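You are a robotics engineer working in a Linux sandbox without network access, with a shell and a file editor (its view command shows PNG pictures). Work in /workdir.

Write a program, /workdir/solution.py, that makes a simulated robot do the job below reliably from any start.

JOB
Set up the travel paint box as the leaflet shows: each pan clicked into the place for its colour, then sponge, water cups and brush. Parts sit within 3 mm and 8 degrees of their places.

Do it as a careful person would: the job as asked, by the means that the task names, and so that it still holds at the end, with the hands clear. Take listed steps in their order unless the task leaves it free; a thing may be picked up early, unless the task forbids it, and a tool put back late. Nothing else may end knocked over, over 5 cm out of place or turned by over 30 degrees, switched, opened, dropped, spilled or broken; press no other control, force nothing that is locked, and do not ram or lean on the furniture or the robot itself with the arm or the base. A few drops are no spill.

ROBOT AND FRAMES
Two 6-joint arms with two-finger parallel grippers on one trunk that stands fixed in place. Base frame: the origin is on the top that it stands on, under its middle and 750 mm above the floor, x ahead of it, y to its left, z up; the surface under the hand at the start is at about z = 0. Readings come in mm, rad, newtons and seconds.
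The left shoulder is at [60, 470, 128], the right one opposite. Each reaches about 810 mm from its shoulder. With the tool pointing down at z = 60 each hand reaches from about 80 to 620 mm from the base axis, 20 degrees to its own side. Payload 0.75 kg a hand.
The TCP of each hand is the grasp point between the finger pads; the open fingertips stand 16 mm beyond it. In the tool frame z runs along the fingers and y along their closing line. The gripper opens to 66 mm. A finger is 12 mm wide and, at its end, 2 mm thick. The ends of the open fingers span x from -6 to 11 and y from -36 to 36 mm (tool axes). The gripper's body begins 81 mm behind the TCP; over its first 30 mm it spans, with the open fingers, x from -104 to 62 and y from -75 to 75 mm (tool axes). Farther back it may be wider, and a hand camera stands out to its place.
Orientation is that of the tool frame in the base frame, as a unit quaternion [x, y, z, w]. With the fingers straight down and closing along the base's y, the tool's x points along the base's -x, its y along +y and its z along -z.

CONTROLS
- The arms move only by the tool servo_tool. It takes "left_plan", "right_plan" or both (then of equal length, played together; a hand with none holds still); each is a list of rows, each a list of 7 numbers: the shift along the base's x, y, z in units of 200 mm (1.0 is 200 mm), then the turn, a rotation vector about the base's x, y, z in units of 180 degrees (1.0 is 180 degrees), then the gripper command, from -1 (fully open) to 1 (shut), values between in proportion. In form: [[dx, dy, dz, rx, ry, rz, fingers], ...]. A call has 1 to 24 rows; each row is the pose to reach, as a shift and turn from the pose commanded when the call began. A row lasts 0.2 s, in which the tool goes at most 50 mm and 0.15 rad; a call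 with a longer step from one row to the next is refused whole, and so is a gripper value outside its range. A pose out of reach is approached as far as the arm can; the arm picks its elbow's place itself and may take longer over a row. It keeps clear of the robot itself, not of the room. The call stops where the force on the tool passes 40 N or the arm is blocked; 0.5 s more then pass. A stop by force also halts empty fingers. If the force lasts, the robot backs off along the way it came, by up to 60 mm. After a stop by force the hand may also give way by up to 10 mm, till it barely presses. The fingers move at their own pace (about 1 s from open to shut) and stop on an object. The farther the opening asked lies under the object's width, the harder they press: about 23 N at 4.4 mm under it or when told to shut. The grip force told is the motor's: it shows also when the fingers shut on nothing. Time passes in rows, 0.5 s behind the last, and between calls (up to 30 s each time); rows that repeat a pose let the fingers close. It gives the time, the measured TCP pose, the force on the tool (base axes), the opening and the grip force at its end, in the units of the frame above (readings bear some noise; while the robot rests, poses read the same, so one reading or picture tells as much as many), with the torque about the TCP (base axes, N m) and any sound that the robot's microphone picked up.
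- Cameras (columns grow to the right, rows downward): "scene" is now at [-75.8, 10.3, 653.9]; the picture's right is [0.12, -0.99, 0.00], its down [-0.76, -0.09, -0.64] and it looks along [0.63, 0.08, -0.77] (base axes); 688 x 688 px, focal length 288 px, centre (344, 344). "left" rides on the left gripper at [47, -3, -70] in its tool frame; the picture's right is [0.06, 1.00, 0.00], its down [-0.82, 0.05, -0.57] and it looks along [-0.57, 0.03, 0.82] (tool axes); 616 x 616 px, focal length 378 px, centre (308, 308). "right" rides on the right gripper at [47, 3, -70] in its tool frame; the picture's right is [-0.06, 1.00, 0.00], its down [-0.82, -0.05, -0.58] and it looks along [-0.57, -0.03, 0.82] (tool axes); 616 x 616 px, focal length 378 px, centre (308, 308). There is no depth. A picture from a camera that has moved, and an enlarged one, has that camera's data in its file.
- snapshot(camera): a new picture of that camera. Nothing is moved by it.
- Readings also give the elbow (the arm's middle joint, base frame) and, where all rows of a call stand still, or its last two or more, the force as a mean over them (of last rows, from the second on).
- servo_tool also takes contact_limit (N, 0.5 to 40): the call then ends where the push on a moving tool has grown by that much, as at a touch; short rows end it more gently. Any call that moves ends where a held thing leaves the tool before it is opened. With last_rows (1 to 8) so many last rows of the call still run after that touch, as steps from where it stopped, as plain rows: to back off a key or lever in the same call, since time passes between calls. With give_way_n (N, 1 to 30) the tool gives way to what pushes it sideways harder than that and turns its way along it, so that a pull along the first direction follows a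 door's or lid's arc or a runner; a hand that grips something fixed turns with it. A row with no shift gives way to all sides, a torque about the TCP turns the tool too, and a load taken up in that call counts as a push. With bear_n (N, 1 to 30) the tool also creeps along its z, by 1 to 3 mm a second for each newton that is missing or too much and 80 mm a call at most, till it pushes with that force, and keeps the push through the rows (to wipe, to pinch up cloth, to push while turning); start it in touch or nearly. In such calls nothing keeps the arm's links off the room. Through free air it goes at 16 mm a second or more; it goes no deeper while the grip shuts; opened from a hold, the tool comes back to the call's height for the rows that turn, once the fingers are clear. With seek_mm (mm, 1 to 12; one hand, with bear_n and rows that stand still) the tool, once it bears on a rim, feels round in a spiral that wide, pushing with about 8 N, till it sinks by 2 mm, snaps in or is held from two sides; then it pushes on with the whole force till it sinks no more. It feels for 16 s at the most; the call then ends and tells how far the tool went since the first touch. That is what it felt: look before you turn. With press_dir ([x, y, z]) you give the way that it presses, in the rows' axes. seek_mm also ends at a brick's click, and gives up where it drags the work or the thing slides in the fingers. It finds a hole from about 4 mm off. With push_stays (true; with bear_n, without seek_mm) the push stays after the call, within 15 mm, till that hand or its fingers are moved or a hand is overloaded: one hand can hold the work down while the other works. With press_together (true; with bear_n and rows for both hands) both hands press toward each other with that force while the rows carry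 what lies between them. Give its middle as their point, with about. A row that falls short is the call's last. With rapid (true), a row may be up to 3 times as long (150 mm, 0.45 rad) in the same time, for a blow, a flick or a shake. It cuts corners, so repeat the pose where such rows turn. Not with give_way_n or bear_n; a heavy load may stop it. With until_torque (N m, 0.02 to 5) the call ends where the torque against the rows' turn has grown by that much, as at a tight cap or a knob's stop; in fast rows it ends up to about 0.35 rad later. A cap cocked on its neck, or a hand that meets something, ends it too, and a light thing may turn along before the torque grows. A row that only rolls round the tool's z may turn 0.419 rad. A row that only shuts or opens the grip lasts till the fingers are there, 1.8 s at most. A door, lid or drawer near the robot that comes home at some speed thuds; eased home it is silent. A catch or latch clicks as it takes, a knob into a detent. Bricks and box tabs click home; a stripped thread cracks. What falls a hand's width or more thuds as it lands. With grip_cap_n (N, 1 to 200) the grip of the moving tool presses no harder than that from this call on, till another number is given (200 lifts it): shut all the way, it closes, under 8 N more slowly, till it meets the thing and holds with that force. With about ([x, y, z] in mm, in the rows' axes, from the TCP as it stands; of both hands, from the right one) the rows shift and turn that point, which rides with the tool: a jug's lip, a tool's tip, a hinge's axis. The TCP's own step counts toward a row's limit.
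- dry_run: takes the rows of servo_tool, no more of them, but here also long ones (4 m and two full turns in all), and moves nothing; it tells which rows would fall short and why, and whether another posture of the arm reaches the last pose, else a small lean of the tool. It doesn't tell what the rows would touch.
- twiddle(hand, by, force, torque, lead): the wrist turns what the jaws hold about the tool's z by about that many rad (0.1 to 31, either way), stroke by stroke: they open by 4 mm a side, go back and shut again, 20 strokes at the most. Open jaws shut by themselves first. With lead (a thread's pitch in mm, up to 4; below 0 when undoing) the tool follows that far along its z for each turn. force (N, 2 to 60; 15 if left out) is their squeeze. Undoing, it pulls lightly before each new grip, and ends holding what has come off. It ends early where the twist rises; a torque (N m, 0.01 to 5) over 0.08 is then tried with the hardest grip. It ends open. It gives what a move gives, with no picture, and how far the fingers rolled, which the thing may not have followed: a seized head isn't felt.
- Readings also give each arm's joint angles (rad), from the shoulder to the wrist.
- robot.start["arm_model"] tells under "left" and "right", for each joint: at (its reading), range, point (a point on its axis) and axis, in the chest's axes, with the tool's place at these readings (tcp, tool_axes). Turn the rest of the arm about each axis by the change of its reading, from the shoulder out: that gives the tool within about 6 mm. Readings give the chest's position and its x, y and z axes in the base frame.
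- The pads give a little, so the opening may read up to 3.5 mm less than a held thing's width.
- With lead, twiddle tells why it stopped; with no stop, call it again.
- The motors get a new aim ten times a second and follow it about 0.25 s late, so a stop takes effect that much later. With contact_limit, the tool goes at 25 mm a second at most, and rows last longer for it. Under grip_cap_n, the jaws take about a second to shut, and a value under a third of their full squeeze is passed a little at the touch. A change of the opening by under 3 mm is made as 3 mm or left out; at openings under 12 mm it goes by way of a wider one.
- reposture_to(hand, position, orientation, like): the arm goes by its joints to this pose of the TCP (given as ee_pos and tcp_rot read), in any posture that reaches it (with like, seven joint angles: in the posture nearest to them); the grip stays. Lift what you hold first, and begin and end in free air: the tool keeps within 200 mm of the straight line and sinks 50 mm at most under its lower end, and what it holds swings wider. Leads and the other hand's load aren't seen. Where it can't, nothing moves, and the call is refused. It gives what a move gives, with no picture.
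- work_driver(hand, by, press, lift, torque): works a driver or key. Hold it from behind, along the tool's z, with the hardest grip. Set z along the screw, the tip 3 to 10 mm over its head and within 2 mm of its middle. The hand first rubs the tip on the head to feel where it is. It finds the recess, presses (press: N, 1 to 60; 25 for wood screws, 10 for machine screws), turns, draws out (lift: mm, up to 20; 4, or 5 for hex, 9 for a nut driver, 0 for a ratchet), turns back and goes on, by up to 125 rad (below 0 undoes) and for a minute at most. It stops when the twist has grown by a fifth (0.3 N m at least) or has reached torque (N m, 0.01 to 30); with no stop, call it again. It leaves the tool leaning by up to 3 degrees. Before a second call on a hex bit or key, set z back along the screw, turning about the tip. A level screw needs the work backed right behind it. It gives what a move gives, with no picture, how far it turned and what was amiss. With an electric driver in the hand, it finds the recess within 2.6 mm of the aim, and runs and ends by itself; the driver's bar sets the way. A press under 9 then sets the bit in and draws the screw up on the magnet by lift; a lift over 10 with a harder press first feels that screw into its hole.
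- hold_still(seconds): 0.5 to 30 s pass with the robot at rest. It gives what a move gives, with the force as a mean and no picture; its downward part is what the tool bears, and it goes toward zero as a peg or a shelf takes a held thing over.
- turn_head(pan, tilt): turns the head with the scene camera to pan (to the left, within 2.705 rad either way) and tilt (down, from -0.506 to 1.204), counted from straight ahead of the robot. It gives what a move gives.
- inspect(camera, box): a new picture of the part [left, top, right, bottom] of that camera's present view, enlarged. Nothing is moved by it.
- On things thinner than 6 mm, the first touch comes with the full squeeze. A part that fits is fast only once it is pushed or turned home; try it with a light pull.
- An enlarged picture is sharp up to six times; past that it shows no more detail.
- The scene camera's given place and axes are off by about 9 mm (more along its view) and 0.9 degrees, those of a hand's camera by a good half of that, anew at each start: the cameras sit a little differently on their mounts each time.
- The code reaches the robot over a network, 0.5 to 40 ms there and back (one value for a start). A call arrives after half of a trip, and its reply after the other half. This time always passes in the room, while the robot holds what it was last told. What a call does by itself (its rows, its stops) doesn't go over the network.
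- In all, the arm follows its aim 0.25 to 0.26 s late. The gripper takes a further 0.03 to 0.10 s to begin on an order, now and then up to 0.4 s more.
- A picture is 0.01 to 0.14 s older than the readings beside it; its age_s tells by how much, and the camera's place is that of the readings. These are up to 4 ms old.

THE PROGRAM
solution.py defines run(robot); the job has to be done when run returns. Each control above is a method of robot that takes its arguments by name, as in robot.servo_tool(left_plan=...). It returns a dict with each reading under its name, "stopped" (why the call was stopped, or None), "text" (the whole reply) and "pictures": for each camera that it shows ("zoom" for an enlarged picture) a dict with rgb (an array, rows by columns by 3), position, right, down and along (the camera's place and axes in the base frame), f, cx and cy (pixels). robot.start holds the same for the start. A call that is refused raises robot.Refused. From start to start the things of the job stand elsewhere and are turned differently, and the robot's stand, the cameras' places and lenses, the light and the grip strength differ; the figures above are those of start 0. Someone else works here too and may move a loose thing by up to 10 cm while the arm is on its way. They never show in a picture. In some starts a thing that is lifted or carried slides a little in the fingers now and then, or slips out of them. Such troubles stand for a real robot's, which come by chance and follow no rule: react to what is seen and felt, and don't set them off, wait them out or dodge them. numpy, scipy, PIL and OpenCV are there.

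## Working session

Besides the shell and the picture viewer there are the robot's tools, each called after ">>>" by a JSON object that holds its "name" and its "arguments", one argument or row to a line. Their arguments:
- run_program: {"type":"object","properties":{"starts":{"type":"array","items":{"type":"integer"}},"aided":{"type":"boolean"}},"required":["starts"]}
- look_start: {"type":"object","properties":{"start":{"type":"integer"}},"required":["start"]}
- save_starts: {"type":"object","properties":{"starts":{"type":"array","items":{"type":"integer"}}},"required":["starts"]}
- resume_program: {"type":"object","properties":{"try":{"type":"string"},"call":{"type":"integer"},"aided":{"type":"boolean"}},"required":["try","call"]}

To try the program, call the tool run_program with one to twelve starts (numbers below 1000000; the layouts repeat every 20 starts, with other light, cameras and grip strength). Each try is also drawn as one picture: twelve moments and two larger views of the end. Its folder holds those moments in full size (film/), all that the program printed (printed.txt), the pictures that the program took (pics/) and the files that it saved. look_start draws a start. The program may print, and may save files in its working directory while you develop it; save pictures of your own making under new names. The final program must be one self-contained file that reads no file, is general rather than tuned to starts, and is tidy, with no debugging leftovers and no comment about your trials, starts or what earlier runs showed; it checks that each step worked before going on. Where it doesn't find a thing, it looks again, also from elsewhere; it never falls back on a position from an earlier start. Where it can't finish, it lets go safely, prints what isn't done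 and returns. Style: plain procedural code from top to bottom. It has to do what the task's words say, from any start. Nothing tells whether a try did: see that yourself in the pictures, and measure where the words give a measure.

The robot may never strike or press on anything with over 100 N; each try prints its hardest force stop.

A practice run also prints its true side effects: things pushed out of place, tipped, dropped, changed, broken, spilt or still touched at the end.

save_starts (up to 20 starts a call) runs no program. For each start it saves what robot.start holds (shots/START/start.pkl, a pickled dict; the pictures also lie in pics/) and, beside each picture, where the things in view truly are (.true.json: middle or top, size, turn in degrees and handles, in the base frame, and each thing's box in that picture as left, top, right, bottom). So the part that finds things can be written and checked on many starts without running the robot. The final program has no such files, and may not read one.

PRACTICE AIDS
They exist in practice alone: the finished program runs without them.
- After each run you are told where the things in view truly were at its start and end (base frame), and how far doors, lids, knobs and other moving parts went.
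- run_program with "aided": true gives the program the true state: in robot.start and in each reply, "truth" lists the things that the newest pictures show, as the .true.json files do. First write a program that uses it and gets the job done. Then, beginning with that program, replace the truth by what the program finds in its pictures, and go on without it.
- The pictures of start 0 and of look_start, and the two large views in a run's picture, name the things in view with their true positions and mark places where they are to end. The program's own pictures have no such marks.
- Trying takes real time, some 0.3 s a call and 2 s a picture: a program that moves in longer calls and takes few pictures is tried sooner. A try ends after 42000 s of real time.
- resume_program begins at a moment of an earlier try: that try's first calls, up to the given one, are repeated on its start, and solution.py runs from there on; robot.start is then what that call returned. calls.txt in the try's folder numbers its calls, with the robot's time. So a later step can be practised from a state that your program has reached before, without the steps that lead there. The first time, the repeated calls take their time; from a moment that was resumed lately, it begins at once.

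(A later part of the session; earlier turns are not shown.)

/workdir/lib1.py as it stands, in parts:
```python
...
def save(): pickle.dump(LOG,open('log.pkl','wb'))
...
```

```bash
cd /workdir && awk '/INSTALL teal/,/INSTALL grey/' runs/035_start201/trace.txt | cut -c1-200 | head -70; awk '/INSTALL front/,0' runs/035_start207/trace.txt | cut -c1-200 | grep -v "move\|travel\|gap" | head -80
```

```text
== INSTALL teal True cpu 2 real 979
 plan grey  cpu 0 call 318 t=655
        travel left True [-0.4  2.9  0.6  0.1 -0.  -0.1]
    look pic 91 grey moved [ 3.6  2.2 -1.5  1.8  1.3  1.5] at [284.8 467.   11. ] tilt 27 share 0.91 len 205 col 0.13
        gap 43 -> 43.0 0.0
        move True [-0.2  2.   0.1 -0.2  0.  -0.1] F [-0.3  0.1  1.8] z 28
        gap 0 -> 0.0 14.6
        gap 43 -> 42.7 0.1
        move True [ 0.5  0.4  0.8  0.5 -0.2 -0.2] F [ 0.7 -0.4 -3.2] z 58
      LETGO dz 0.0 F 0.8 gap 0.0 ff 14.6 | dz 0.0 F -0.7 gap 0.0 ff 14.2 | dz 1.4 F 0.4 gap 42.7 ff 0.1
  PICK grey FAILED
 plan grey  cpu 0 call 327 t=672
        not allowed [281.2 475.8  28. ] [10.  -0.2 -0.2]
        not allowed [284.1 475.9  28.3] [ 9.8 -0.9 -1.7]
        not allowed [278.5 475.4  27.2] [9.9 0.6 1.3]
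        travel left True [ 1.7  0.6  1.7  0.1 -0.3  0. ]
    look pic 92 grey moved [  -2.6   -1.7   -5.9    0.8  -42.1 -173.4] at [282.2 465.2   5.1] tilt 2 share 0.89 len 218 col 0.03
  PICK grey FAILED
 plan grey  cpu 5 call 329 t=674
        travel left True [ 0.5  0.1  0.5  0.1 -0.1  0.1]
    look pic 93 grey moved [-0.  -0.3  1.   0.3  1.8 -0.2] at [282.2 464.9   6.1] tilt 0 share 0.94 len 185 col 0.05
        gap 32 -> 31.8 0.1
        move True [ 0.5 -0.   1.   0.1 -0.1 -0.1] F [ 0.6 -0.8  1.7] z 23
        gap 0 -> 18.2 15.9
        move True [-0.5 -0.2  0.  -0.1 -0.1  0.1] F [ 0.4 -0.3 -2.9] z 48
  PICK grey left w19 o32 tilt 0>0 [125.1  99.1   6. ] gap 18.2
        travel left True [-0.3  1.1  1.  -0.1  0.2 -0.1]
    held pic 94 [-0.3  0.   0.4  0.4 -0.4 -0.1] share 0.89 len 170 gap 18.2
      stop at -1.5
        move True [ 0.  -1.4  1.7 -0.2 -0.1 -0. ] F [ 0.8  0.6 12.1] z 22
        gap 25 -> 25.2 0.0
        move True [-0.2 -0.5 -0.5  0.   0.1  0.3] F [ 0.  -0.1 -2.4] z 59
      LETGO dz 0.0 F 12.1 gap 18.2 ff 15.8 | dz 0.1 F 0.3 gap 18.2 ff 16.2 | dz 0.2 F 0.1 gap 25.2 ff 0.0
    look pic 95 grey moved [-0.5 -0.   0.7  0.4  0.5  0.1] at [124.7  97.6   6.9] tilt 0 share 0.92 len 186 col 0.23
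 plan grey  cpu 0 call 343 t=705
        travel left True [-1.1 -1.6  0.9 -0.   0.3  0.1]
    look pic 96 grey moved [ 0.1 -0.1 -0.7  1.  -1.5 -0.1] at [124.8  97.5   6.2] tilt 2 share 0.94 len 215 col 0.14
        gap 43 -> 43.0 0.0
        move True [-1.  -0.2 -0.9 -0.1  0.4  0.1] F [ 0.2 -0.1  1.9] z 23
        gap 0 -> 29.0 16.1
        move True [-0.  -0.4 -0.9  0.3 -0.1  0.3] F [-0.3 -0.1 -3. ] z 48
  PICK grey left w30 o43 tilt 2>0 final gap 29.0
        travel left True [-1.4  0.2  0.5 -0.   0.2  0. ]
    held pic 97 [-0.4 -0.  -1.1  0.3 -1.6 -0. ] share 0.85 len 209 gap 29.0
      box [-0.7 -6.8  0.1 -0.5  0.4  0.7] share 0.78 len 1005
        move True [-0.6 -1.5 -0.3 -0.  -0.  -0.1] F [-1.1  4.7  0.5] z 46
    held pic 98 [-0.4 -0.  -1.1  0.2 -1.6 -0. ] share 0.93 len 210 gap 29.0
      box [ 0.  -0.3  0.3 -0.6  0.6 -0.1] share 0.80 len 784
      stop at 0.0
        move True [-0.  -0.3  0.6 -0.3 -0.2 -0.1] F [ 0.5 -0.9  8.5] z 36
        gap 36 -> 36.0 0.0
        move True [-0.7  0.8 -0.7 -0.   0.1  0.1] F [ 0.3  0.4 -1.7] z 72
      LETGO dz 0.0 F 8.5 gap 29.0 ff 15.9 | dz 0.2 F 2.4 gap 29.0 ff 15.4 | dz 0.5 F 0.0 gap 36.0 ff 0.0
      box [-0.3 -0.7 -0.  -0.6  0.3  0.1] share 0.78 len 1138
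      seated? grey True [ 0.  -0.1  1.  -0.1 -0.2 -0.2] share 0.91 len 186 col 0.10
    look pic 99 grey SEATED
        travel left True [ 1.4  1.4 -0.6  0.1 -0.1  0. ]
      box [-0.2 -0.2  0.2 -0.6  0.5 -0. ] share 0.80 len 936
      seated? grey True [ 0.1  0.1  0.9  0.9 -1.1  0.1] share 0.90 len 161 col 0.08
    look pic 100 grey SEATED
        move True [ 1.  -0.6  0.9  0.1 -0.1 -0.1] F [ 0.7 -1.7 10.1] z 44
      !! call 363 t=738 stopped None heard snap
        push 14 True F [ 0.9 -0.2 20.7] [-0.2  0.2 -1.  -0.   0.2  0.1]
        move True [-0.   0.2 -0.8  0.2  0.2  0.1] F [ 0.2 -0.1 -2.9] z 69
  CLICK grey True
== INSTALL grey True cpu 9 real 1054
== INSTALL front cup True cpu 1 real 1123
      box [-0.  -0.5 -0.2  0.  -0.2 -0.1] share 0.72 len 3216
      seated? purple True [-0.2  0.1 -0.3  0.9  1.5  0.7] share 0.85 len 162 col 0.10
      seated? red True [-0.6 -0.1  0.7  0.5  0.3  0.1] share 0.87 len 163 col 0.17
      seated? yellow True [-1.  -0.4  1.4 -0.1  0.  -0.1] share 0.89 len 167 col 0.33
      seated? pink True [-0.5 -0.1  0.7  0.6  0.1  0.1] share 0.90 len 163 col 0.03
      seated? orange True [-0.4 -0.2  0.5 -0.  -0.  -0. ] share 0.93 len 164 col 0.22
      seated? white True [ 0.2 -0.  -0.2 -0.5  0.5 -0. ] share 0.95 len 131 col 0.03
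      seated? black True [-0.2 -0.  -0.2 -0.3  1.2 -0.4] share 0.90 len 164 col 0.08
      seated? brown True [-0.2  0.  -0.2  0.4  1.4  0.1] share 0.88 len 165 col 0.04
      seated? teal True [-0.3 -0.1  0.  -0.1  1.3  0.1] share 0.86 len 165 col 0.08
      seated? grey True [-0.6  0.   0.8  1.2  0.1  0.4] share 0.86 len 165 col 0.05
      seated? green True [-1.1 -0.3  1.7  0.2  0.4  0.6] share 0.89 len 168 col 0.06
      seated? blue True [-0.4 -0.3  0.5 -0.5  0.3 -0.4] share 0.93 len 166 col 0.02
      seated? sponge False [-2.4 -0.4  2.7  0.7  0.4  0. ] share 0.88 len 259 col 0.08
      box [ 0.5  0.1  1.   0.3 -0.2  0. ] share 0.53 len 2577
      seated? sponge True [-0.5  0.1 -0.8 -2.5 -0.8  0.3] share 0.90 len 160 col 0.10
    look pic 117 sponge SEATED
      seated? back cup True [-0.6  0.5  0.9 -0.1  0.3  0. ] share 0.94 len 172 col 0.08
      seated? front cup True [-0.8  0.3  1.  -0.1  0.3  0. ] share 0.92 len 172 col 0.09
== CHECK clicks 12 loose 1
 plan brush  cpu 0 call 430 t=865
      box [-0.4 -0.6  0.4 -0.7 -0.3 -0.1] share 0.68 len 1353
      box [ 0.1  0.3  1.  -0.4 -0.2 -0. ] share 0.64 len 1146
      stop at -1.5
      box [-0.1  0.3  0.8 -0.1 -0.  -0. ] share 0.67 len 1622
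      seated? brush True [ 0.5  0.9 -0.   0.3 -0.  -0.2] share 0.68 len 233 col 0.15
    look pic 121 brush SEATED
== INSTALL brush True cpu 1 real 1158
      box [-0.  -0.1 -0.2  0.  -0.2  0.1] share 0.67 len 3489
      seated? purple True [-0.3  0.  -0.4  0.3  1.6  0.7] share 0.72 len 161 col 0.13
      seated? red True [ 0.1  0.1 -0.2  1.   3.4  0.5] share 0.73 len 162 col 0.17
      seated? yellow True [ 0.1 -0.1  0.   0.5  3.1  0.5] share 0.81 len 162 col 0.37
      seated? pink True [-0.1  0.   0.3  1.1  3.4  0.3] share 0.74 len 163 col 0.09
      seated? orange True [ 0.1  0.1 -0.2  1.2  3.1  0.5] share 0.74 len 162 col 0.26
      seated? white True [ 0.1 -0.1 -0.2 -0.6  1.2  0.2] share 0.94 len 131 col 0.01
      seated? black True [-0.5  0.  -0.1  0.1  1.8 -0.3] share 0.89 len 164 col 0.10
      seated? brown True [-0.3  0.1 -0.2  0.7  1.6  0.1] share 0.85 len 165 col 0.06
      seated? teal True [-0.4 -0.1  0.  -0.   1.4  0.1] share 0.86 len 165 col 0.09
      seated? grey True [-0.7 -0.   0.8  1.   0.2  0.4] share 0.84 len 165 col 0.04
      seated? green True [-0.8 -0.3  1.1  0.1  0.5  0.6] share 0.89 len 167 col 0.06
      seated? blue True [-0.9 -0.4  1.1 -0.6  0.5 -0.4] share 0.92 len 169 col 0.02
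      seated? sponge False [-2.3 -0.2  2.3  0.5  0.4  0.1] share 0.88 len 220 col 0.08
      box [ 0.4  0.3  0.9  0.3 -0.3  0.1] share 0.52 len 2770
      seated? sponge True [-0.5  0.4 -0.9  2.1 -0.1  0. ] share 0.88 len 168 col 0.22
    look pic 123 sponge SEATED
      seated? back cup True [-0.7  0.5  0.8 -0.   0.5  0. ] share 0.94 len 172 col 0.08
      seated? front cup True [-0.8  0.3  0.9 -0.1  0.3 -0. ] share 0.92 len 172 col 0.09
      seated? brush True [0.5 0.9 0.  0.6 0.  0.2] share 0.70 len 303 col 0.22
== CHECK clicks 12 loose 0
```

View /workdir/runs/035_start201/film.png

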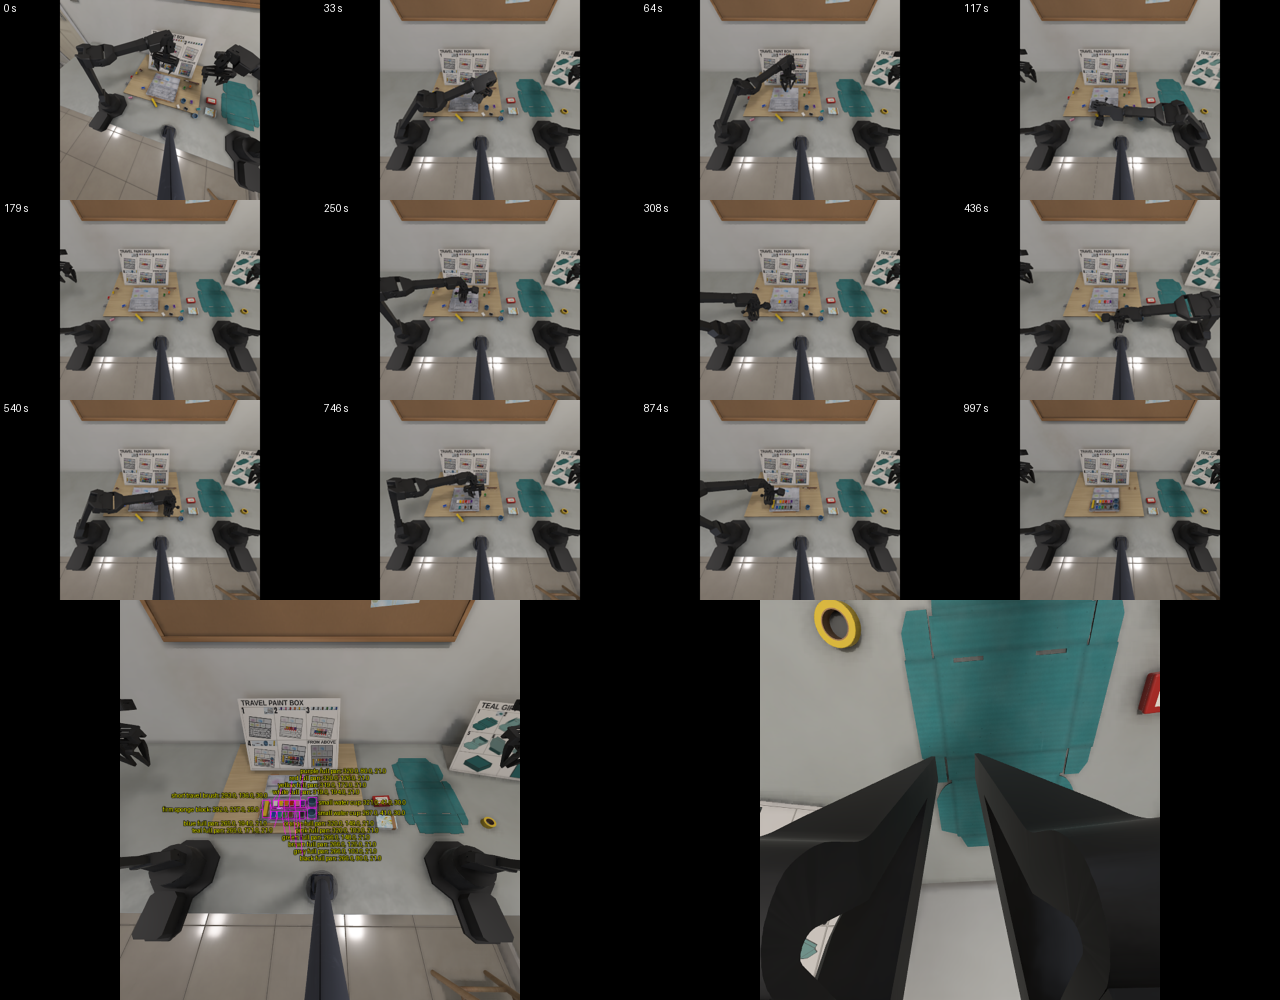

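```bash
cd /workdir && ls runs/035_start201 runs/035_start201/film | head -60
```

```text
runs/035_start201:
calls.txt
cell.pkl
film
film.png
log.pkl
pics
printed.txt
solution.py
trace.txt

runs/035_start201/film:
00_0s.png
01_33s.png
02_64s.png
03_117s.png
04_179s.png
05_250s.png
06_308s.png
07_436s.png
08_540s.png
09_746s.png
10_874s.png
11_997s.png
```

```bash
cd /workdir && python -c "
from PIL import Image
a=Image.open('runs/035_start201/film.png').crop((250,785,330,835)).resize((1200,750),Image.BICUBIC)
b=Image.open('runs/035_start207/film.png').crop((265,785,345,835)).resize((1200,750),Image.BICUBIC)
c=Image.new('RGB',(1200,1500)); c.paste(a,(0,0)); c.paste(b,(0,750)); c.resize((880,1100)).save('/tmp/v.png')"; grep -n "box \[" runs/035_start201/trace.txt | awk -F'[][]' '{split($2,a," "); if (a[1]^2+a[2]^2>6) print}' | head
```

```text
23:calibrate right True 18 [ 2.6  1.3 -1.6 -7.5  0.4 -2.6  0.  -0.6  4.9 -1.4  1.2  0.  -0.7  2.   2.1 -0.3  0.3  0.3] box [288.3 140.   18.    0.    0.    0.4] white [151.4 155.8 165.2] cpu 25
436:      box [-0.7 -6.8  0.1 -0.5  0.4  0.7] share 0.78 len 1005
```

View /tmp/v.png

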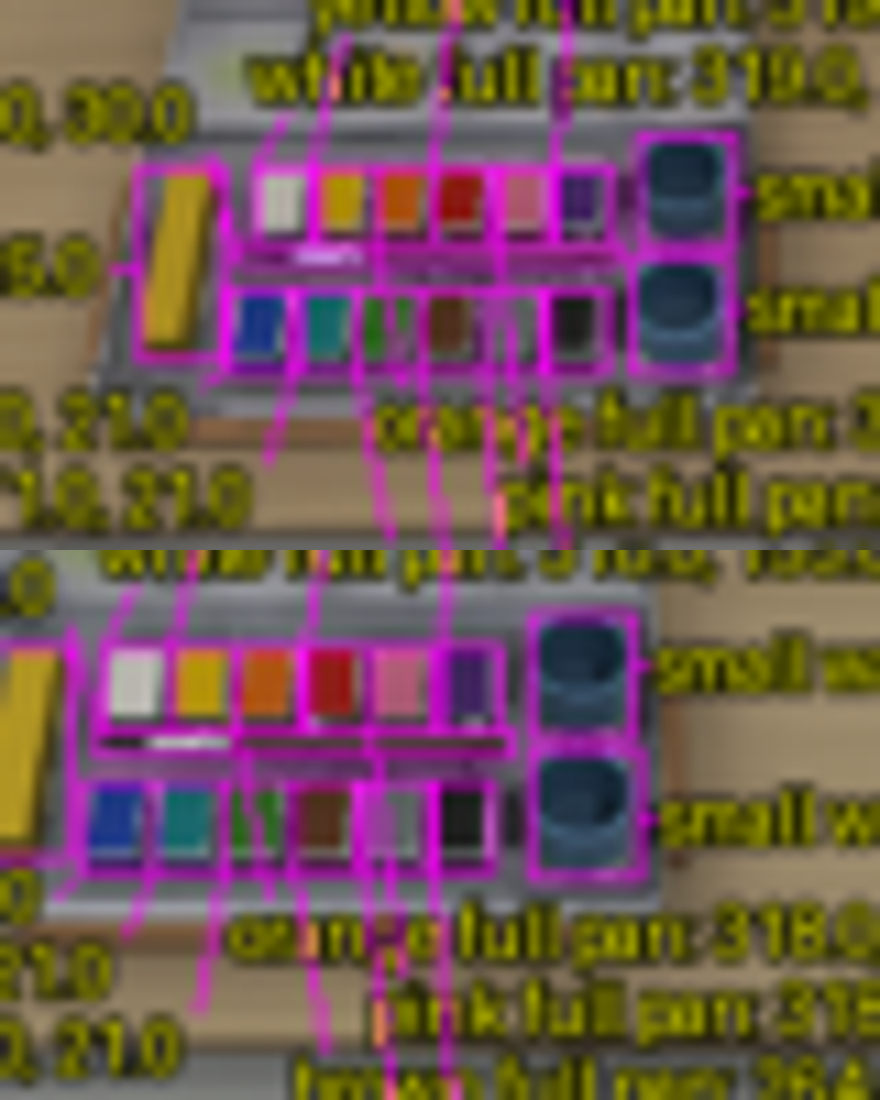

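```bash
cd /workdir && ls runs/004_start0/pics | head -30; cat src/p1*.py src/p2*.py src/p3*.py
```

```text
000_left.json
000_left.png
000_right.json
000_right.png
000_scene.json
000_scene.png
006_scene.json
006_scene.png
007_zoom.json
007_zoom.png
008_zoom.json
008_zoom.png
009_zoom.json
009_zoom.png
010_zoom.json
010_zoom.png
011_zoom.json
011_zoom.png
012_zoom.json
012_zoom.png
013_zoom.json
013_zoom.png
"""Sets up the travel paint box: the twelve pans, then the sponge, the water cups and the brush.

The robot finds the box, calibrates its arms and cameras on it, and finds the parts by their edges and
colours. Each part is taken to its place, by way of a free spot where it must be turned over or change
hands, and is then looked at; a pan is also pressed until it is heard to click, the sponge patted down.

Lengths are in mm. A pose is a 4 x 4 matrix in the base frame unless another is named. The dict "cell"
holds what is known of the robot and the things on the table.
"""

import cv2
import numpy as np
from scipy.ndimage import gaussian_filter1d
from scipy.optimize import least_squares, linear_sum_assignment
from scipy.sparse import csr_matrix
from scipy.spatial import ConvexHull
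from scipy.spatial.transform import Rotation

SIDE = {"left": 1, "right": -1}
EX, EY, EZ = np.eye(3)
DOWN = np.diag([-1.0, 1.0, -1.0])


# ---------------------------------------------------------------- geometry

def turn(vector):
    return Rotation.from_rotvec(np.asarray(vector, float)).as_matrix()


def turn_vector(R):
    return Rotation.from_matrix(R).as_rotvec()


def pose(R=None, p=(0, 0, 0)):
    T = np.eye(4)
    T[:3, 3] = p
    if R is not None:
        T[:3, :3] = R
    return T


def inverse(T):
    return pose(T[:3, :3].T, -T[:3, :3].T @ T[:3, 3])


def apply(T, X):
    return np.asarray(X, float) @ T[:3, :3].T + T[:3, 3]


def shifted(T, d):
    return T + pose(p=d) - np.eye(4)


def nudged(T, x):
    """T shifted by x[:3] and turned about its own origin by x[3:]."""
    return pose(turn(x[3:]) @ T[:3, :3], T[:3, 3] + x[:3])


def difference(A, B):
    """The shift and turn that take pose B to pose A."""
    return np.r_[A[:3, 3] - B[:3, 3], turn_vector(A[:3, :3] @ B[:3, :3].T)]


def is_near(A, B, mm, rad=np.inf):
    d = difference(A, B)
    return np.linalg.norm(d[:3]) < mm and np.linalg.norm(d[3:]) < rad


def unit(v):
    return v / (np.linalg.norm(v, axis=-1, keepdims=True) + 1e-12)


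def corners(low, high):
    return np.array([(x, y, z) for x in (low[0], high[0]) for y in (low[1], high[1])
                     for z in (low[2], high[2])], float)


def spins(count):
    return [turn(a * EZ) for a in np.arange(count) * 2 * np.pi / count]


def prism(radius, low, high, sides=12):
    return np.array([R @ (radius, 0, z) for R in spins(sides) for z in (low, high)])


def solid(points):
    """The convex hull of points as planes: inside is where all are negative."""
    return np.unique(ConvexHull(points).equations.round(6), axis=0)


def moved_solid(T, planes):
    normals = planes[:, :3] @ T[:3, :3].T
    return np.c_[normals, planes[:, 3] - normals @ T[:3, 3]]


def clearance(planes, X):
    """How far the points X are outside a solid, at least; negative inside."""
    return (planes[:, :3] @ X.reshape(-1, 3).T + planes[:, 3:]).max(0).reshape(X.shape[:-1])


def hides(planes, eye, X):
    """Which of the points X the solid hides from the eye."""
    start = planes[:, :3] @ eye + planes[:, 3]
    rate = (X - eye) @ planes[:, :3].T + 1e-9
    t = -start / rate
    enter = np.where(rate < 0, t, 0).max(1)
    leave = np.where(rate > 0, t, 1).min(1)
    return (np.minimum(leave, 1) - enter) * np.linalg.norm(X - eye, axis=1) > 0.3


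# ---------------------------------------------------------------- the arms' kinematics

def forward(hand, q):
    """Tool pose and Jacobian at the six joint angles q."""
    s = SIDE[hand]
    links = ((60, 470 * s, 128), (0, 0, 0), (59.55, 0, 300), (0, 0, 0), (0, 0, 300), (0, 0, 0))
    R, p, axes, points = np.eye(3), np.zeros(3), np.zeros((6, 3)), np.zeros((6, 3))
    for j in range(6):
        p = p + R @ links[j]
        c, n = np.cos(q[j]), np.sin(q[j])
        if j in (1, 2, 4):
            axes[j], R = R[:, 1], R @ ((c, 0, n), (0, 1, 0), (-n, 0, c))
        else:
            axes[j], R = -s * R[:, 2], R @ ((c, s * n, 0), (-s * n, c, 0), (0, 0, 1))
        points[j] = p
    p = p + 199.8 * R[:, 2]
    return pose(R, p), np.hstack([np.cross(axes, p - points), axes]).T


def backward(hand, T):
    """Joint angles (elbow up, wrist bent down) for one or many tool poses T; NaN where out of reach."""
    s = SIDE[hand]
    x, y, z = np.moveaxis(T[..., :3, 3] - 199.8 * T[..., :3, 2] - (60, 470 * s, 128), -1, 0)
    upper, fore, crook, far = np.hypot(59.55, 300), 300, np.arctan2(59.55, 300), np.sqrt(x ** 2 + y ** 2 + z ** 2)
    far = np.where((far > 60) & (far < upper + fore), far, np.nan)
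    lean = np.arctan2(np.hypot(x, y), z) - np.arccos((upper ** 2 + far ** 2 - fore ** 2) / (2 * upper * far))
    bend = np.pi - np.arccos((upper ** 2 + fore ** 2 - far ** 2) / (2 * upper * fore))
    azimuth, pitch = np.arctan2(y, x), lean + bend
    out, side = (np.stack([np.cos(a), np.sin(a), 0 * a], -1) for a in (azimuth, azimuth + np.pi / 2))
    along = np.sin(pitch)[..., None] * out + np.cos(pitch)[..., None] * EZ
    W = np.stack([np.cross(side, along), side, along], -2) @ T[..., :3, :3]
    return np.stack([-s * azimuth, lean - crook, bend + crook, -s * np.arctan2(W[..., 1, 2], W[..., 0, 2]),
                     np.arccos(np.clip(W[..., 2, 2], -1, 1)), -s * np.arctan2(W[..., 2, 1], -W[..., 2, 0])], -1)


# ---------------------------------------------------------------- what the things look like
# A model is a table of short edge pieces. Its columns: place, piece vector, the way to the
# brighter side (zero if unknown), the normals of the two faces that meet there, and its sort.

MARKING, OUTLINE, RIB, GROOVE, CREASE = range(5)
NONE = np.zeros(3)


def line(a, b, sort, face=EZ, other=None, bright=NONE, spacing=3.0):
    a, b = np.array(a, float), np.array(b, float)
    n = max(1, int(round(np.linalg.norm(b - a) / spacing)))
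    rest = np.r_[(b - a) / n, bright, face, face if other is None else other, sort]
    return np.c_[a + np.outer((np.arange(n) + 0.5) / n, b - a), np.tile(rest, (n, 1))]


def circle(centre, radius, sort, pieces, face=(0, 1), bright=(0, 0)):
    """A circle round z. The face's normal and the brighter side are given as (outward, upward)."""
    ways = [np.array([np.cos(a), np.sin(a), 0]) for a in np.linspace(0, 2 * np.pi, pieces + 1)]
    return np.vstack([line(centre + radius * a, centre + radius * b, sort, face[0] * a + face[1] * EZ,
                           bright=bright[0] * a + bright[1] * EZ, spacing=9) for a, b in zip(ways, ways[1:])])


def moved_model(T, model):
    vectors = model[:, 3:15].reshape(-1, 4, 3) @ T[:3, :3].T
    return np.c_[apply(T, model[:, :3]), vectors.reshape(-1, 12), model[:, 15]]


def block_model(size, sort, rounding=0.0, spacing=3.0):
    """The twelve edges of a block; a rounded edge is made of three."""
    half, rows = np.array(size) / 2, []
    bounds = np.linspace(0, np.pi / 2, 4 if rounding else 2)
    for i in range(3):
        along, u, v = np.roll(np.eye(3), -i, 0)
        for a, b in ((u, v), (u, -v), (-u, v), (-u, -v)):
            faces = np.outer(np.cos(bounds), a) + np.outer(np.sin(bounds), b)
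            for face, other in zip(faces, faces[1:]):
                middle = (a + b) * (half - rounding) + rounding * unit(face + other)
                rows.append(line(middle - 0.93 * along * half, middle + 0.93 * along * half,
                                 sort, face, other, spacing=spacing))
    return np.vstack(rows)


def round_model(profile, facets, spacing=3.0):
    """The outline of a body turned about z, from its (radius, z) profile, bottom to top."""
    rows, step = [], 2 * np.pi / facets
    path = np.array([(0, profile[0][1])] + list(profile) + [(0, profile[-1][1])], float)
    slopes = unit(np.diff(path, axis=0))
    for angle in np.arange(facets) * step:
        def at(r, z, a):
            return np.array([r * np.cos(angle + a), r * np.sin(angle + a), z])

        def normal(i, a):
            return at(slopes[i, 1], -slopes[i, 0], a)

        for i in (1, len(path) - 2):
            rows.append(line(at(*path[i], -step / 2), at(*path[i], step / 2), OUTLINE,
                             normal(i - 1, 0), normal(i, 0), spacing=9))
        for i in np.nonzero(np.diff(path[:, 1]) > 3)[0]:
            rows.append(line(at(*path[i], 0), at(*path[i + 1], 0), OUTLINE,
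                             normal(i, -step / 2), normal(i, step / 2), spacing=spacing))
    return np.vstack(rows)


def block_patches(size, faces):
    """Points on these faces of a block, each with its normal; they miss the writing on a pan's label."""
    inner = np.array([(x, y, z) for x in (-0.6, 0, 0.6) for y in (-0.85, -0.72, 0.72, 0.85) for z in (-0.1, 0.1, 0.3)])
    return np.unique([np.r_[np.where(face, face, p) * size / 2, face] for face in faces for p in inner], axis=0)


def round_patches(rings):
    """Points on rings round z, each ring given as radius, height and the (outward, upward) normal."""
    return np.array([np.r_[R @ (r, 0, z), R @ (out, 0, up)] for r, z, out, up in rings for R in spins(12)])


def pan_model(white):
    """A white body with paint sunk into its top and a label round it; both hardly show on the white pan."""
    half = np.array((9.5, 15, 6))
    rows = [block_model((19, 30, 11.9), OUTLINE)] + white * [block_model((18.5, 29.6, 11.5), CREASE)]
    for out, along in ((EX, EY), (-EX, EY), (EY, EX), (-EY, EX)):
        a, b = (out - along) * half + 1.2 * along, (out + along) * half - 1.2 * along
        if white:
            rows.append(line(a + 5.45 * EZ - 1.15 * out, b + 5.45 * EZ - 1.15 * out, GROOVE, EZ, 0.6 * EZ - 0.8 * out))
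        else:
            rows.append(line(a + 6 * EZ - out, b + 6 * EZ - out, MARKING, bright=out))
            rows += [line(a + z * EZ, b + z * EZ, MARKING, out, bright=np.sign(z) * EZ) for z in (-3.0, 4.05)]
    return np.vstack(rows)


def sponge_model():
    return np.vstack([block_model((16.1, 76.4, 20), OUTLINE, 1.8, 4), block_model((15.6, 75.2, 19.6), CREASE, 0, 4)])


def cup_model():
    return np.vstack([round_model([(17.2, -14.05), (17.3, 11.9), (17.75, 11.9), (17.75, 14.05)], 36),
                      circle(14.05 * EZ, 15.55, MARKING, 36, bright=(1, 0))])


def brush_model():
    """The brush along z, with its bristles up. But for its ferrule, it is darker than what lies behind."""
    profile = [(3.5, -71), (4.2, -69), (4.3, -8), (4.1, 22), (3.2, 48.5), (3.25, 53), (2.7, 59), (1.5, 65), (0.2, 71)]
    outline = round_model(profile, 18, 4)
    dark = (np.abs(outline[:, 2:3] - 35) > 13.5) & (outline[:, 2:3] > -70)
    outline[:, 6:9] = dark * unit(outline[:, 9:12] + outline[:, 12:15])
    return np.vstack([outline, circle(22 * EZ, 4.3, MARKING, 12, (1, 0), (0, 1)),
                      circle(48.5 * EZ, 3.2, MARKING, 12, (1, 0), (0, -1))])


def finger_model(gap):
    rows = []
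    for s in (1, -1):
        tip_out, back, tip_in, tip_far, inner = (np.array(P) * (1, s, 1) + (0, s * gap / 2, 0) for P in (
            (9, 1.45, 16), (14.9, 15.3, -14.6), (9, -0.1, 16), (-1, -0.1, 16), (-12.1, 3, -14.6)))
        for p, q, bright, n in ((tip_out, back, EX, 12), (tip_in, tip_far, -s * EY, 8), (tip_far, inner, -s * EY, 12)):
            rows.append(line(p + 0.08 * (q - p), q + 0.08 * (p - q), MARKING, -EZ, bright=bright,
                             spacing=0.84 * np.linalg.norm(q - p) / n))
    return np.vstack(rows)


def hand_points():
    """Points all over a shut hand in its tool frame, each with the side to which it opens."""
    sections = np.array([(-81, -36, 28, 3, 42), (-14.6, -12.1, 14.9, 3, 15.3), (16, -1, 9, 0, 1.6)]).T
    rows = []
    for z in (16, 13, 10, 6, 1, -6, -14.6, -30, -50, -81):
        x0, x1, y0, y1 = (np.interp(z, sections[0], column) for column in sections[1:])
        rows += [(x, s * y, z, s) for x in (x0, (x0 + x1) / 2, x1) for y in (y0, y1) for s in (1, -1)]
    rows += [(x, y, -81, 0) for x in (-104, 62) for y in np.linspace(-75, 75, 9)]
    rows += [(x, y, -81, 0) for x in (-70, -35, 0, 30) for y in (-75, 75)]
    rows += [(x, y, -115, 0) for x in (-104, 62) for y in (-75, 75)]
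    rows += [(x, y, z, 0) for x, z in ((64, -58), (77, -77)) for y in (-24, 0, 24)]
    return np.array(rows + [(*p, 0) for p in prism(50, -240, -170, 6)])


def finger_solids(gap):
    return [solid(HAND[HAND[:, 3] == s, :3] + s * (gap / 2 - 0.75) * EY) for s in (1, -1)]


def box_model():
    """The ridges of the box. Its frame: the middle of its floor, at the height of the pockets' ribs."""
    rows = []
    for s in (1, -1):
        for i in range(7):
            y = 4.3 + 23 * (i - 3)
            rows.append(line((s * 13.6, y, 0), (s * 40.8, y, 0), RIB, spacing=4))
        for x in (10.5, 43.9):
            rows.append(line((s * x, -64.8, 0.3), (s * x, 73.2, 0.3), RIB, spacing=4))
        rows.append(line((-35.5, 95 + s * 9.8, 2.9), (35.5, 95 + s * 9.8, 2.9), RIB, spacing=4))
        rows.append(line((s * 39.9, 88, 2.9), (s * 39.9, 102, 2.9), RIB))
        rows.append(circle(np.array([s * 27.2, -93.35, 2.15]), 19, RIB, 28))
        rows.append(line((s * 60.5, -113, 9.15), (s * 60.5, 113, 9.15), RIB, spacing=6))
        rows.append(line((-54, s * 118.9, 9.15), (54, s * 118.9, 9.15), RIB, spacing=5))
    return np.vstack(rows)


HAND = hand_points()
TIP = np.array([4.0, 0, 16])
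BOX_MODEL = box_model()
RIB_LEVEL = 18.0


# ---------------------------------------------------------------- fitting models to pictures

def camera_pose(picture):
    axes = np.c_[picture["right"], picture["down"], picture["along"]]
    return pose(Rotation.from_matrix(axes).as_matrix(), picture["position"])


def make_view(picture, T, solids=()):
    """A picture with the pose of its camera and the solids that may hide things in it."""
    return {"rgb": np.asarray(picture["rgb"], np.float32), "T": T, "f": picture["f"],
            "c": np.array([picture["cx"], picture["cy"]]) - 0.5, "solids": list(solids)}


def behind(view, solids):
    return dict(view, solids=view["solids"] + solids)


def project(view, X):
    local = (X - view["T"][:3, 3]) @ view["T"][:3, :3]
    return local[..., :2] / np.maximum(local[..., 2:], 1) * view["f"] + view["c"]


def rays(view, u):
    flat = (np.asarray(u, float) - view["c"]) / view["f"]
    return np.concatenate([flat, np.ones_like(flat[..., :1])], -1) @ view["T"][:3, :3].T


def on_level(view, u, z):
    """Where the rays through the pixels u meet the height z."""
    eye, ray = view["T"][:3, 3], rays(view, u)
    return eye + ray * (z - eye[2]) / np.minimum(ray[..., 2:], -1e-3)


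def sample(image, u, blank=0):
    flat = np.clip(u, -9999, 9999).reshape(len(u), -1, 2).astype(np.float32)
    values = cv2.remap(image, flat[..., 0], flat[..., 1], cv2.INTER_LINEAR, borderValue=(blank,) * 3)
    return values.reshape(u.shape[:-1] + image.shape[2:])


def in_sight(view, X, margin=3):
    u = project(view, X)
    seen = ((u > margin) & (u < np.array(view["rgb"].shape[1::-1]) - 1 - margin)).all(1)
    for planes in view["solids"]:
        seen &= ~hides(planes, view["T"][:3, 3], X)
    return seen


def facing(model, eyes):
    """Which edge pieces show from the eyes (given in the model's frame)."""
    to_eye = unit(eyes[..., None, :] - model[:, :3])
    a, b = (to_eye * model[:, 9:12]).sum(-1), (to_eye * model[:, 12:15]).sum(-1)
    return np.where(model[:, 15] == OUTLINE, a * b < 0, np.minimum(a, b) > 0.22)


def match_edges(view, model, T, reach):
    """Seeks each visible edge piece of the model within reach (mm) across itself.

    Gives the pieces' places, the planes through the eye in which the picture shows them,
    how strongly it shows them (0 to 1), and their lengths as seen."""
    eye = view["T"][:3, 3]
    model = model[facing(model, apply(inverse(T), eye))]
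    model = model[in_sight(view, apply(T, model[:, :3]))]
    X = apply(T, model[:, :3])
    if len(X) < 6:
        return X[:0], X[:0], np.zeros(0), np.zeros(0)
    u = project(view, X)
    scale = view["f"] / ((X - eye) @ view["T"][:3, 2])
    along = project(view, X + model[:, 3:6] @ T[:3, :3].T) - u
    across = unit(along[:, ::-1] * (1, -1))
    to_bright = ((project(view, X + model[:, 6:9] @ T[:3, :3].T) - u) * across).sum(1)
    across[to_bright < 0] *= -1
    pixel = 1 / np.median(scale)
    step = max(min(0.5 * pixel, 0.2), reach / 14)
    edge_blur, rib_blur = max(0.8 * pixel, 0.12 * reach) / step, max(0.8, pixel) / step
    is_rib = model[:, 15] == RIB
    n = int(reach / step + 3 * (rib_blur if is_rib.any() else edge_blur)) + 2
    offsets = np.arange(-n, n + 1) * step
    grid = (u[:, None, None] + (across * scale[:, None])[:, None, None] * offsets[:, None, None]
            + along[:, None, None] * np.linspace(-0.4, 0.4, 5)[:, None])
    profile = sample(view["rgb"], grid, np.nan).mean(2)
    level = gaussian_filter1d(profile, 2 * edge_blur, axis=1, truncate=2, mode="nearest")
    level = np.nanmean(np.nan_to_num(level[:, n - 1:n + 2], nan=99), axis=(1, 2))[:, None] + 20
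    slope = gaussian_filter1d(profile, edge_blur, order=1, axis=1, truncate=3) * (2.5 * edge_blur)
    signed = np.abs(model[:, 6:9]).any(1)[:, None]
    response = np.where(signed, (slope.mean(2) + slope.max(2)) / 2, np.sqrt((slope ** 2).mean(2)) * 1.2)
    thin = max(0.25, 0.9 * pixel) / step
    for sort, blur, gain in ((RIB, rib_blur, -4), (GROOVE, thin, 12), (CREASE, 1.5 * thin, -10)):
        chosen = model[:, 15] == sort
        if chosen.any():
            ridge = gain * blur ** 2 * gaussian_filter1d(profile[chosen].mean(2), blur, order=2, axis=1, truncate=3.5)
            response[chosen] = np.maximum(ridge, 1.5 * response[chosen]) if sort == CREASE else ridge
    response = np.nan_to_num(response / level)
    low, mid, high = response[:, :-2], response[:, 1:-1], response[:, 2:]
    offsets = offsets[1:-1]
    strength = np.clip(mid, 0, None) ** 2 / (mid ** 2 + 0.08 ** 2)
    strength *= (mid >= low) & (mid > high) & (np.abs(offsets) <= reach)
    best = np.arange(len(u)), np.argmax(strength * (1 + 0.3 * np.tanh(mid)) / (1 + (offsets / reach) ** 2), 1)
    low, mid, high = low[best], mid[best], high[best]
    shift = offsets[best[1]] + step * np.clip((low - high) / (2 * (low - 2 * mid + high) - 1e-9), -1, 1)
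    found = u + across * (shift * scale)[:, None]
    planes = unit(np.cross(rays(view, found), rays(view, found + along)))
    return X, planes, strength[best], np.linalg.norm(along, axis=1) / scale


def fit_model(view, model, T, reaches, prior=None, spread=(30, 30, 30, 1, 1, 1)):
    """Refines the pose T of a model, held to the prior within spread (mm and rad).

    Gives the pose, the share of the visible edge length that fits, and that length."""
    eye, prior, spread = view["T"][:3, 3], T if prior is None else prior, np.array(spread, float)
    pixel = np.linalg.norm(T[:3, 3] - eye) / view["f"]
    for reach in reaches:
        reach = max(reach, 1.5 * pixel)
        X, planes, strength, length = match_edges(view, model, T, reach)
        if len(X) == 0:
            return T, 0.0, 0.0
        local = apply(inverse(T), X)
        for noise in (reach / 2, reach / 3, reach / 5):
            X = apply(T, local)
            miss = ((X - eye) * planes).sum(1)
            J = np.c_[planes, np.cross(X - T[:3, 3], planes)]
            weight = strength * length / (noise ** 2 + miss ** 2) / 6
            H = (J.T * weight) @ J + np.diag(spread ** -2)
            T = nudged(T, -np.linalg.solve(H, J.T @ (weight * miss) + difference(T, prior) / spread ** 2))
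    miss = ((apply(T, local) - eye) * planes).sum(1)
    fits = strength * np.exp(-0.5 * (miss / max(0.3, 0.6 * pixel)) ** 2)
    return T, (fits * length).sum() / length.sum(), length.sum()


def edge_maps(view, centre, cell, half):
    """Edge strength round centre on a coarse grid: 16 signed and 8 unsigned directions."""
    eye = view["T"][:3, 3]
    far, z = np.linalg.norm(centre - eye), unit(centre - eye)
    x = unit(np.cross(view["T"][:3, 1], z))
    R = np.c_[x, np.cross(z, x), z]
    fine = (np.arange(4 * (2 * half + 1)) - 4 * half - 1.5) * cell / 4
    X = centre + fine[None, :, None] * R[:, 0] + fine[:, None, None] * R[:, 1]
    image = cv2.GaussianBlur(sample(view["rgb"], project(view, X), np.nan), (0, 0), 0.85)
    level = cv2.blur(np.nan_to_num(image.mean(2), nan=99), (5, 5))[..., None] + 20
    gx, gy = (np.nan_to_num(cv2.Sobel(image, cv2.CV_32F, *d) / level) * 0.35 for d in ((1, 0), (0, 1)))
    total = (gx ** 2 + gy ** 2).sum(2) + 1e-6
    maps = np.zeros((24, 2 * half + 1, 2 * half + 1), np.float32)
    for k in range(8):
        g = gx * np.float32(np.cos(k * np.pi / 8)) + gy * np.float32(np.sin(k * np.pi / 8))
        power = (g ** 2).sum(2)
        strength = power / (power + 3 * 0.08 ** 2) * (power / total) ** 3
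        rising = g.sum(2) > 0
        for i, m in ((k, strength * rising), (k + 8, strength * ~rising), (k + 16, strength)):
            wide = 0.6 * cv2.dilate(m, np.ones((8, 8))) + 0.4 * cv2.dilate(m, np.ones((4, 4)))
            maps[i] = wide[2::4, 2::4]
    return maps, R, far


def propose(view, model, turns, centre, radius, cell, count):
    """The poses within radius of centre, as seen, in which the model best meets the edges."""
    own = int(1.2 * np.linalg.norm(model[:, :3], axis=1).max() / cell) + 1
    free = int(np.ceil(radius / cell))
    maps, R, far = edge_maps(view, centre, cell, own + free)
    local = np.einsum("ji,hjk->hik", R, turns).astype(np.float32)
    h, k = np.nonzero(facing(model, -far * local[:, 2]))
    X, D, B = (np.einsum("nij,nj->ni", local[h], model[k, i:i + 3].astype(np.float32)) for i in (0, 3, 6))
    u = X[:, :2] * far / (far + X[:, 2:])
    D, B = (V[:, :2] - V[:, 2:] * u / far for V in (D, B))
    across = D[:, ::-1] * (1, -1)
    across[(across * B).sum(1) < 0] *= -1
    way = np.round(np.arctan2(across[:, 1], across[:, 0]) * 8 / np.pi).astype(int) % 16
    way = np.where(np.abs(B).any(1), way, 16 + way % 8)
    at = np.clip(np.round(u / cell).astype(int) + own, 0, 2 * own)
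    used, column = np.unique(np.ravel_multi_index((way, at[:, 1], at[:, 0]), (24, 2 * own + 1, 2 * own + 1)),
                             return_inverse=True)
    windows = np.lib.stride_tricks.sliding_window_view(maps - 0.4, (2 * free + 1,) * 2, axis=(1, 2))
    windows = windows[np.unravel_index(used, windows.shape[:3])].reshape(len(used), -1)
    lengths = csr_matrix((np.linalg.norm(D, axis=1).astype(np.float32), (h, column)), (len(turns), len(used)))
    scores = lengths @ windows
    shifts = (np.stack(np.unravel_index(scores.argmax(1), (2 * free + 1,) * 2), 1) - free) * cell
    poses = []
    for i in np.argsort(-scores.max(1))[:40 * count]:
        T = pose(turns[i], centre + R[:, 1] * shifts[i, 0] + R[:, 0] * shifts[i, 1])
        if all(np.linalg.norm(T[:3, 3] - P[:3, 3]) > 3 * cell or T[:3, 2] @ P[:3, 2] < 0.93
               or abs(T[:3, 1] @ P[:3, 1]) < 0.96 for P in poses):
            poses.append(T)
        if len(poses) == count:
            break
    return poses


def turn_grid(spins, step=15):
    """Orientations: z axes all over the sphere, each with so many spins in half a turn."""
    turns = []
    for tilt in np.radians(np.arange(0, 181, step)):
        ways = max(1, int(round(360 * np.sin(tilt) / step)))
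        for way in np.arange(ways) * 2 * np.pi / ways:
            lean = turn(way * EZ) @ turn(tilt * EY)
            turns += [lean @ turn(a * EZ) for a in np.arange(spins) * np.pi / spins]
    return np.array(turns)
```

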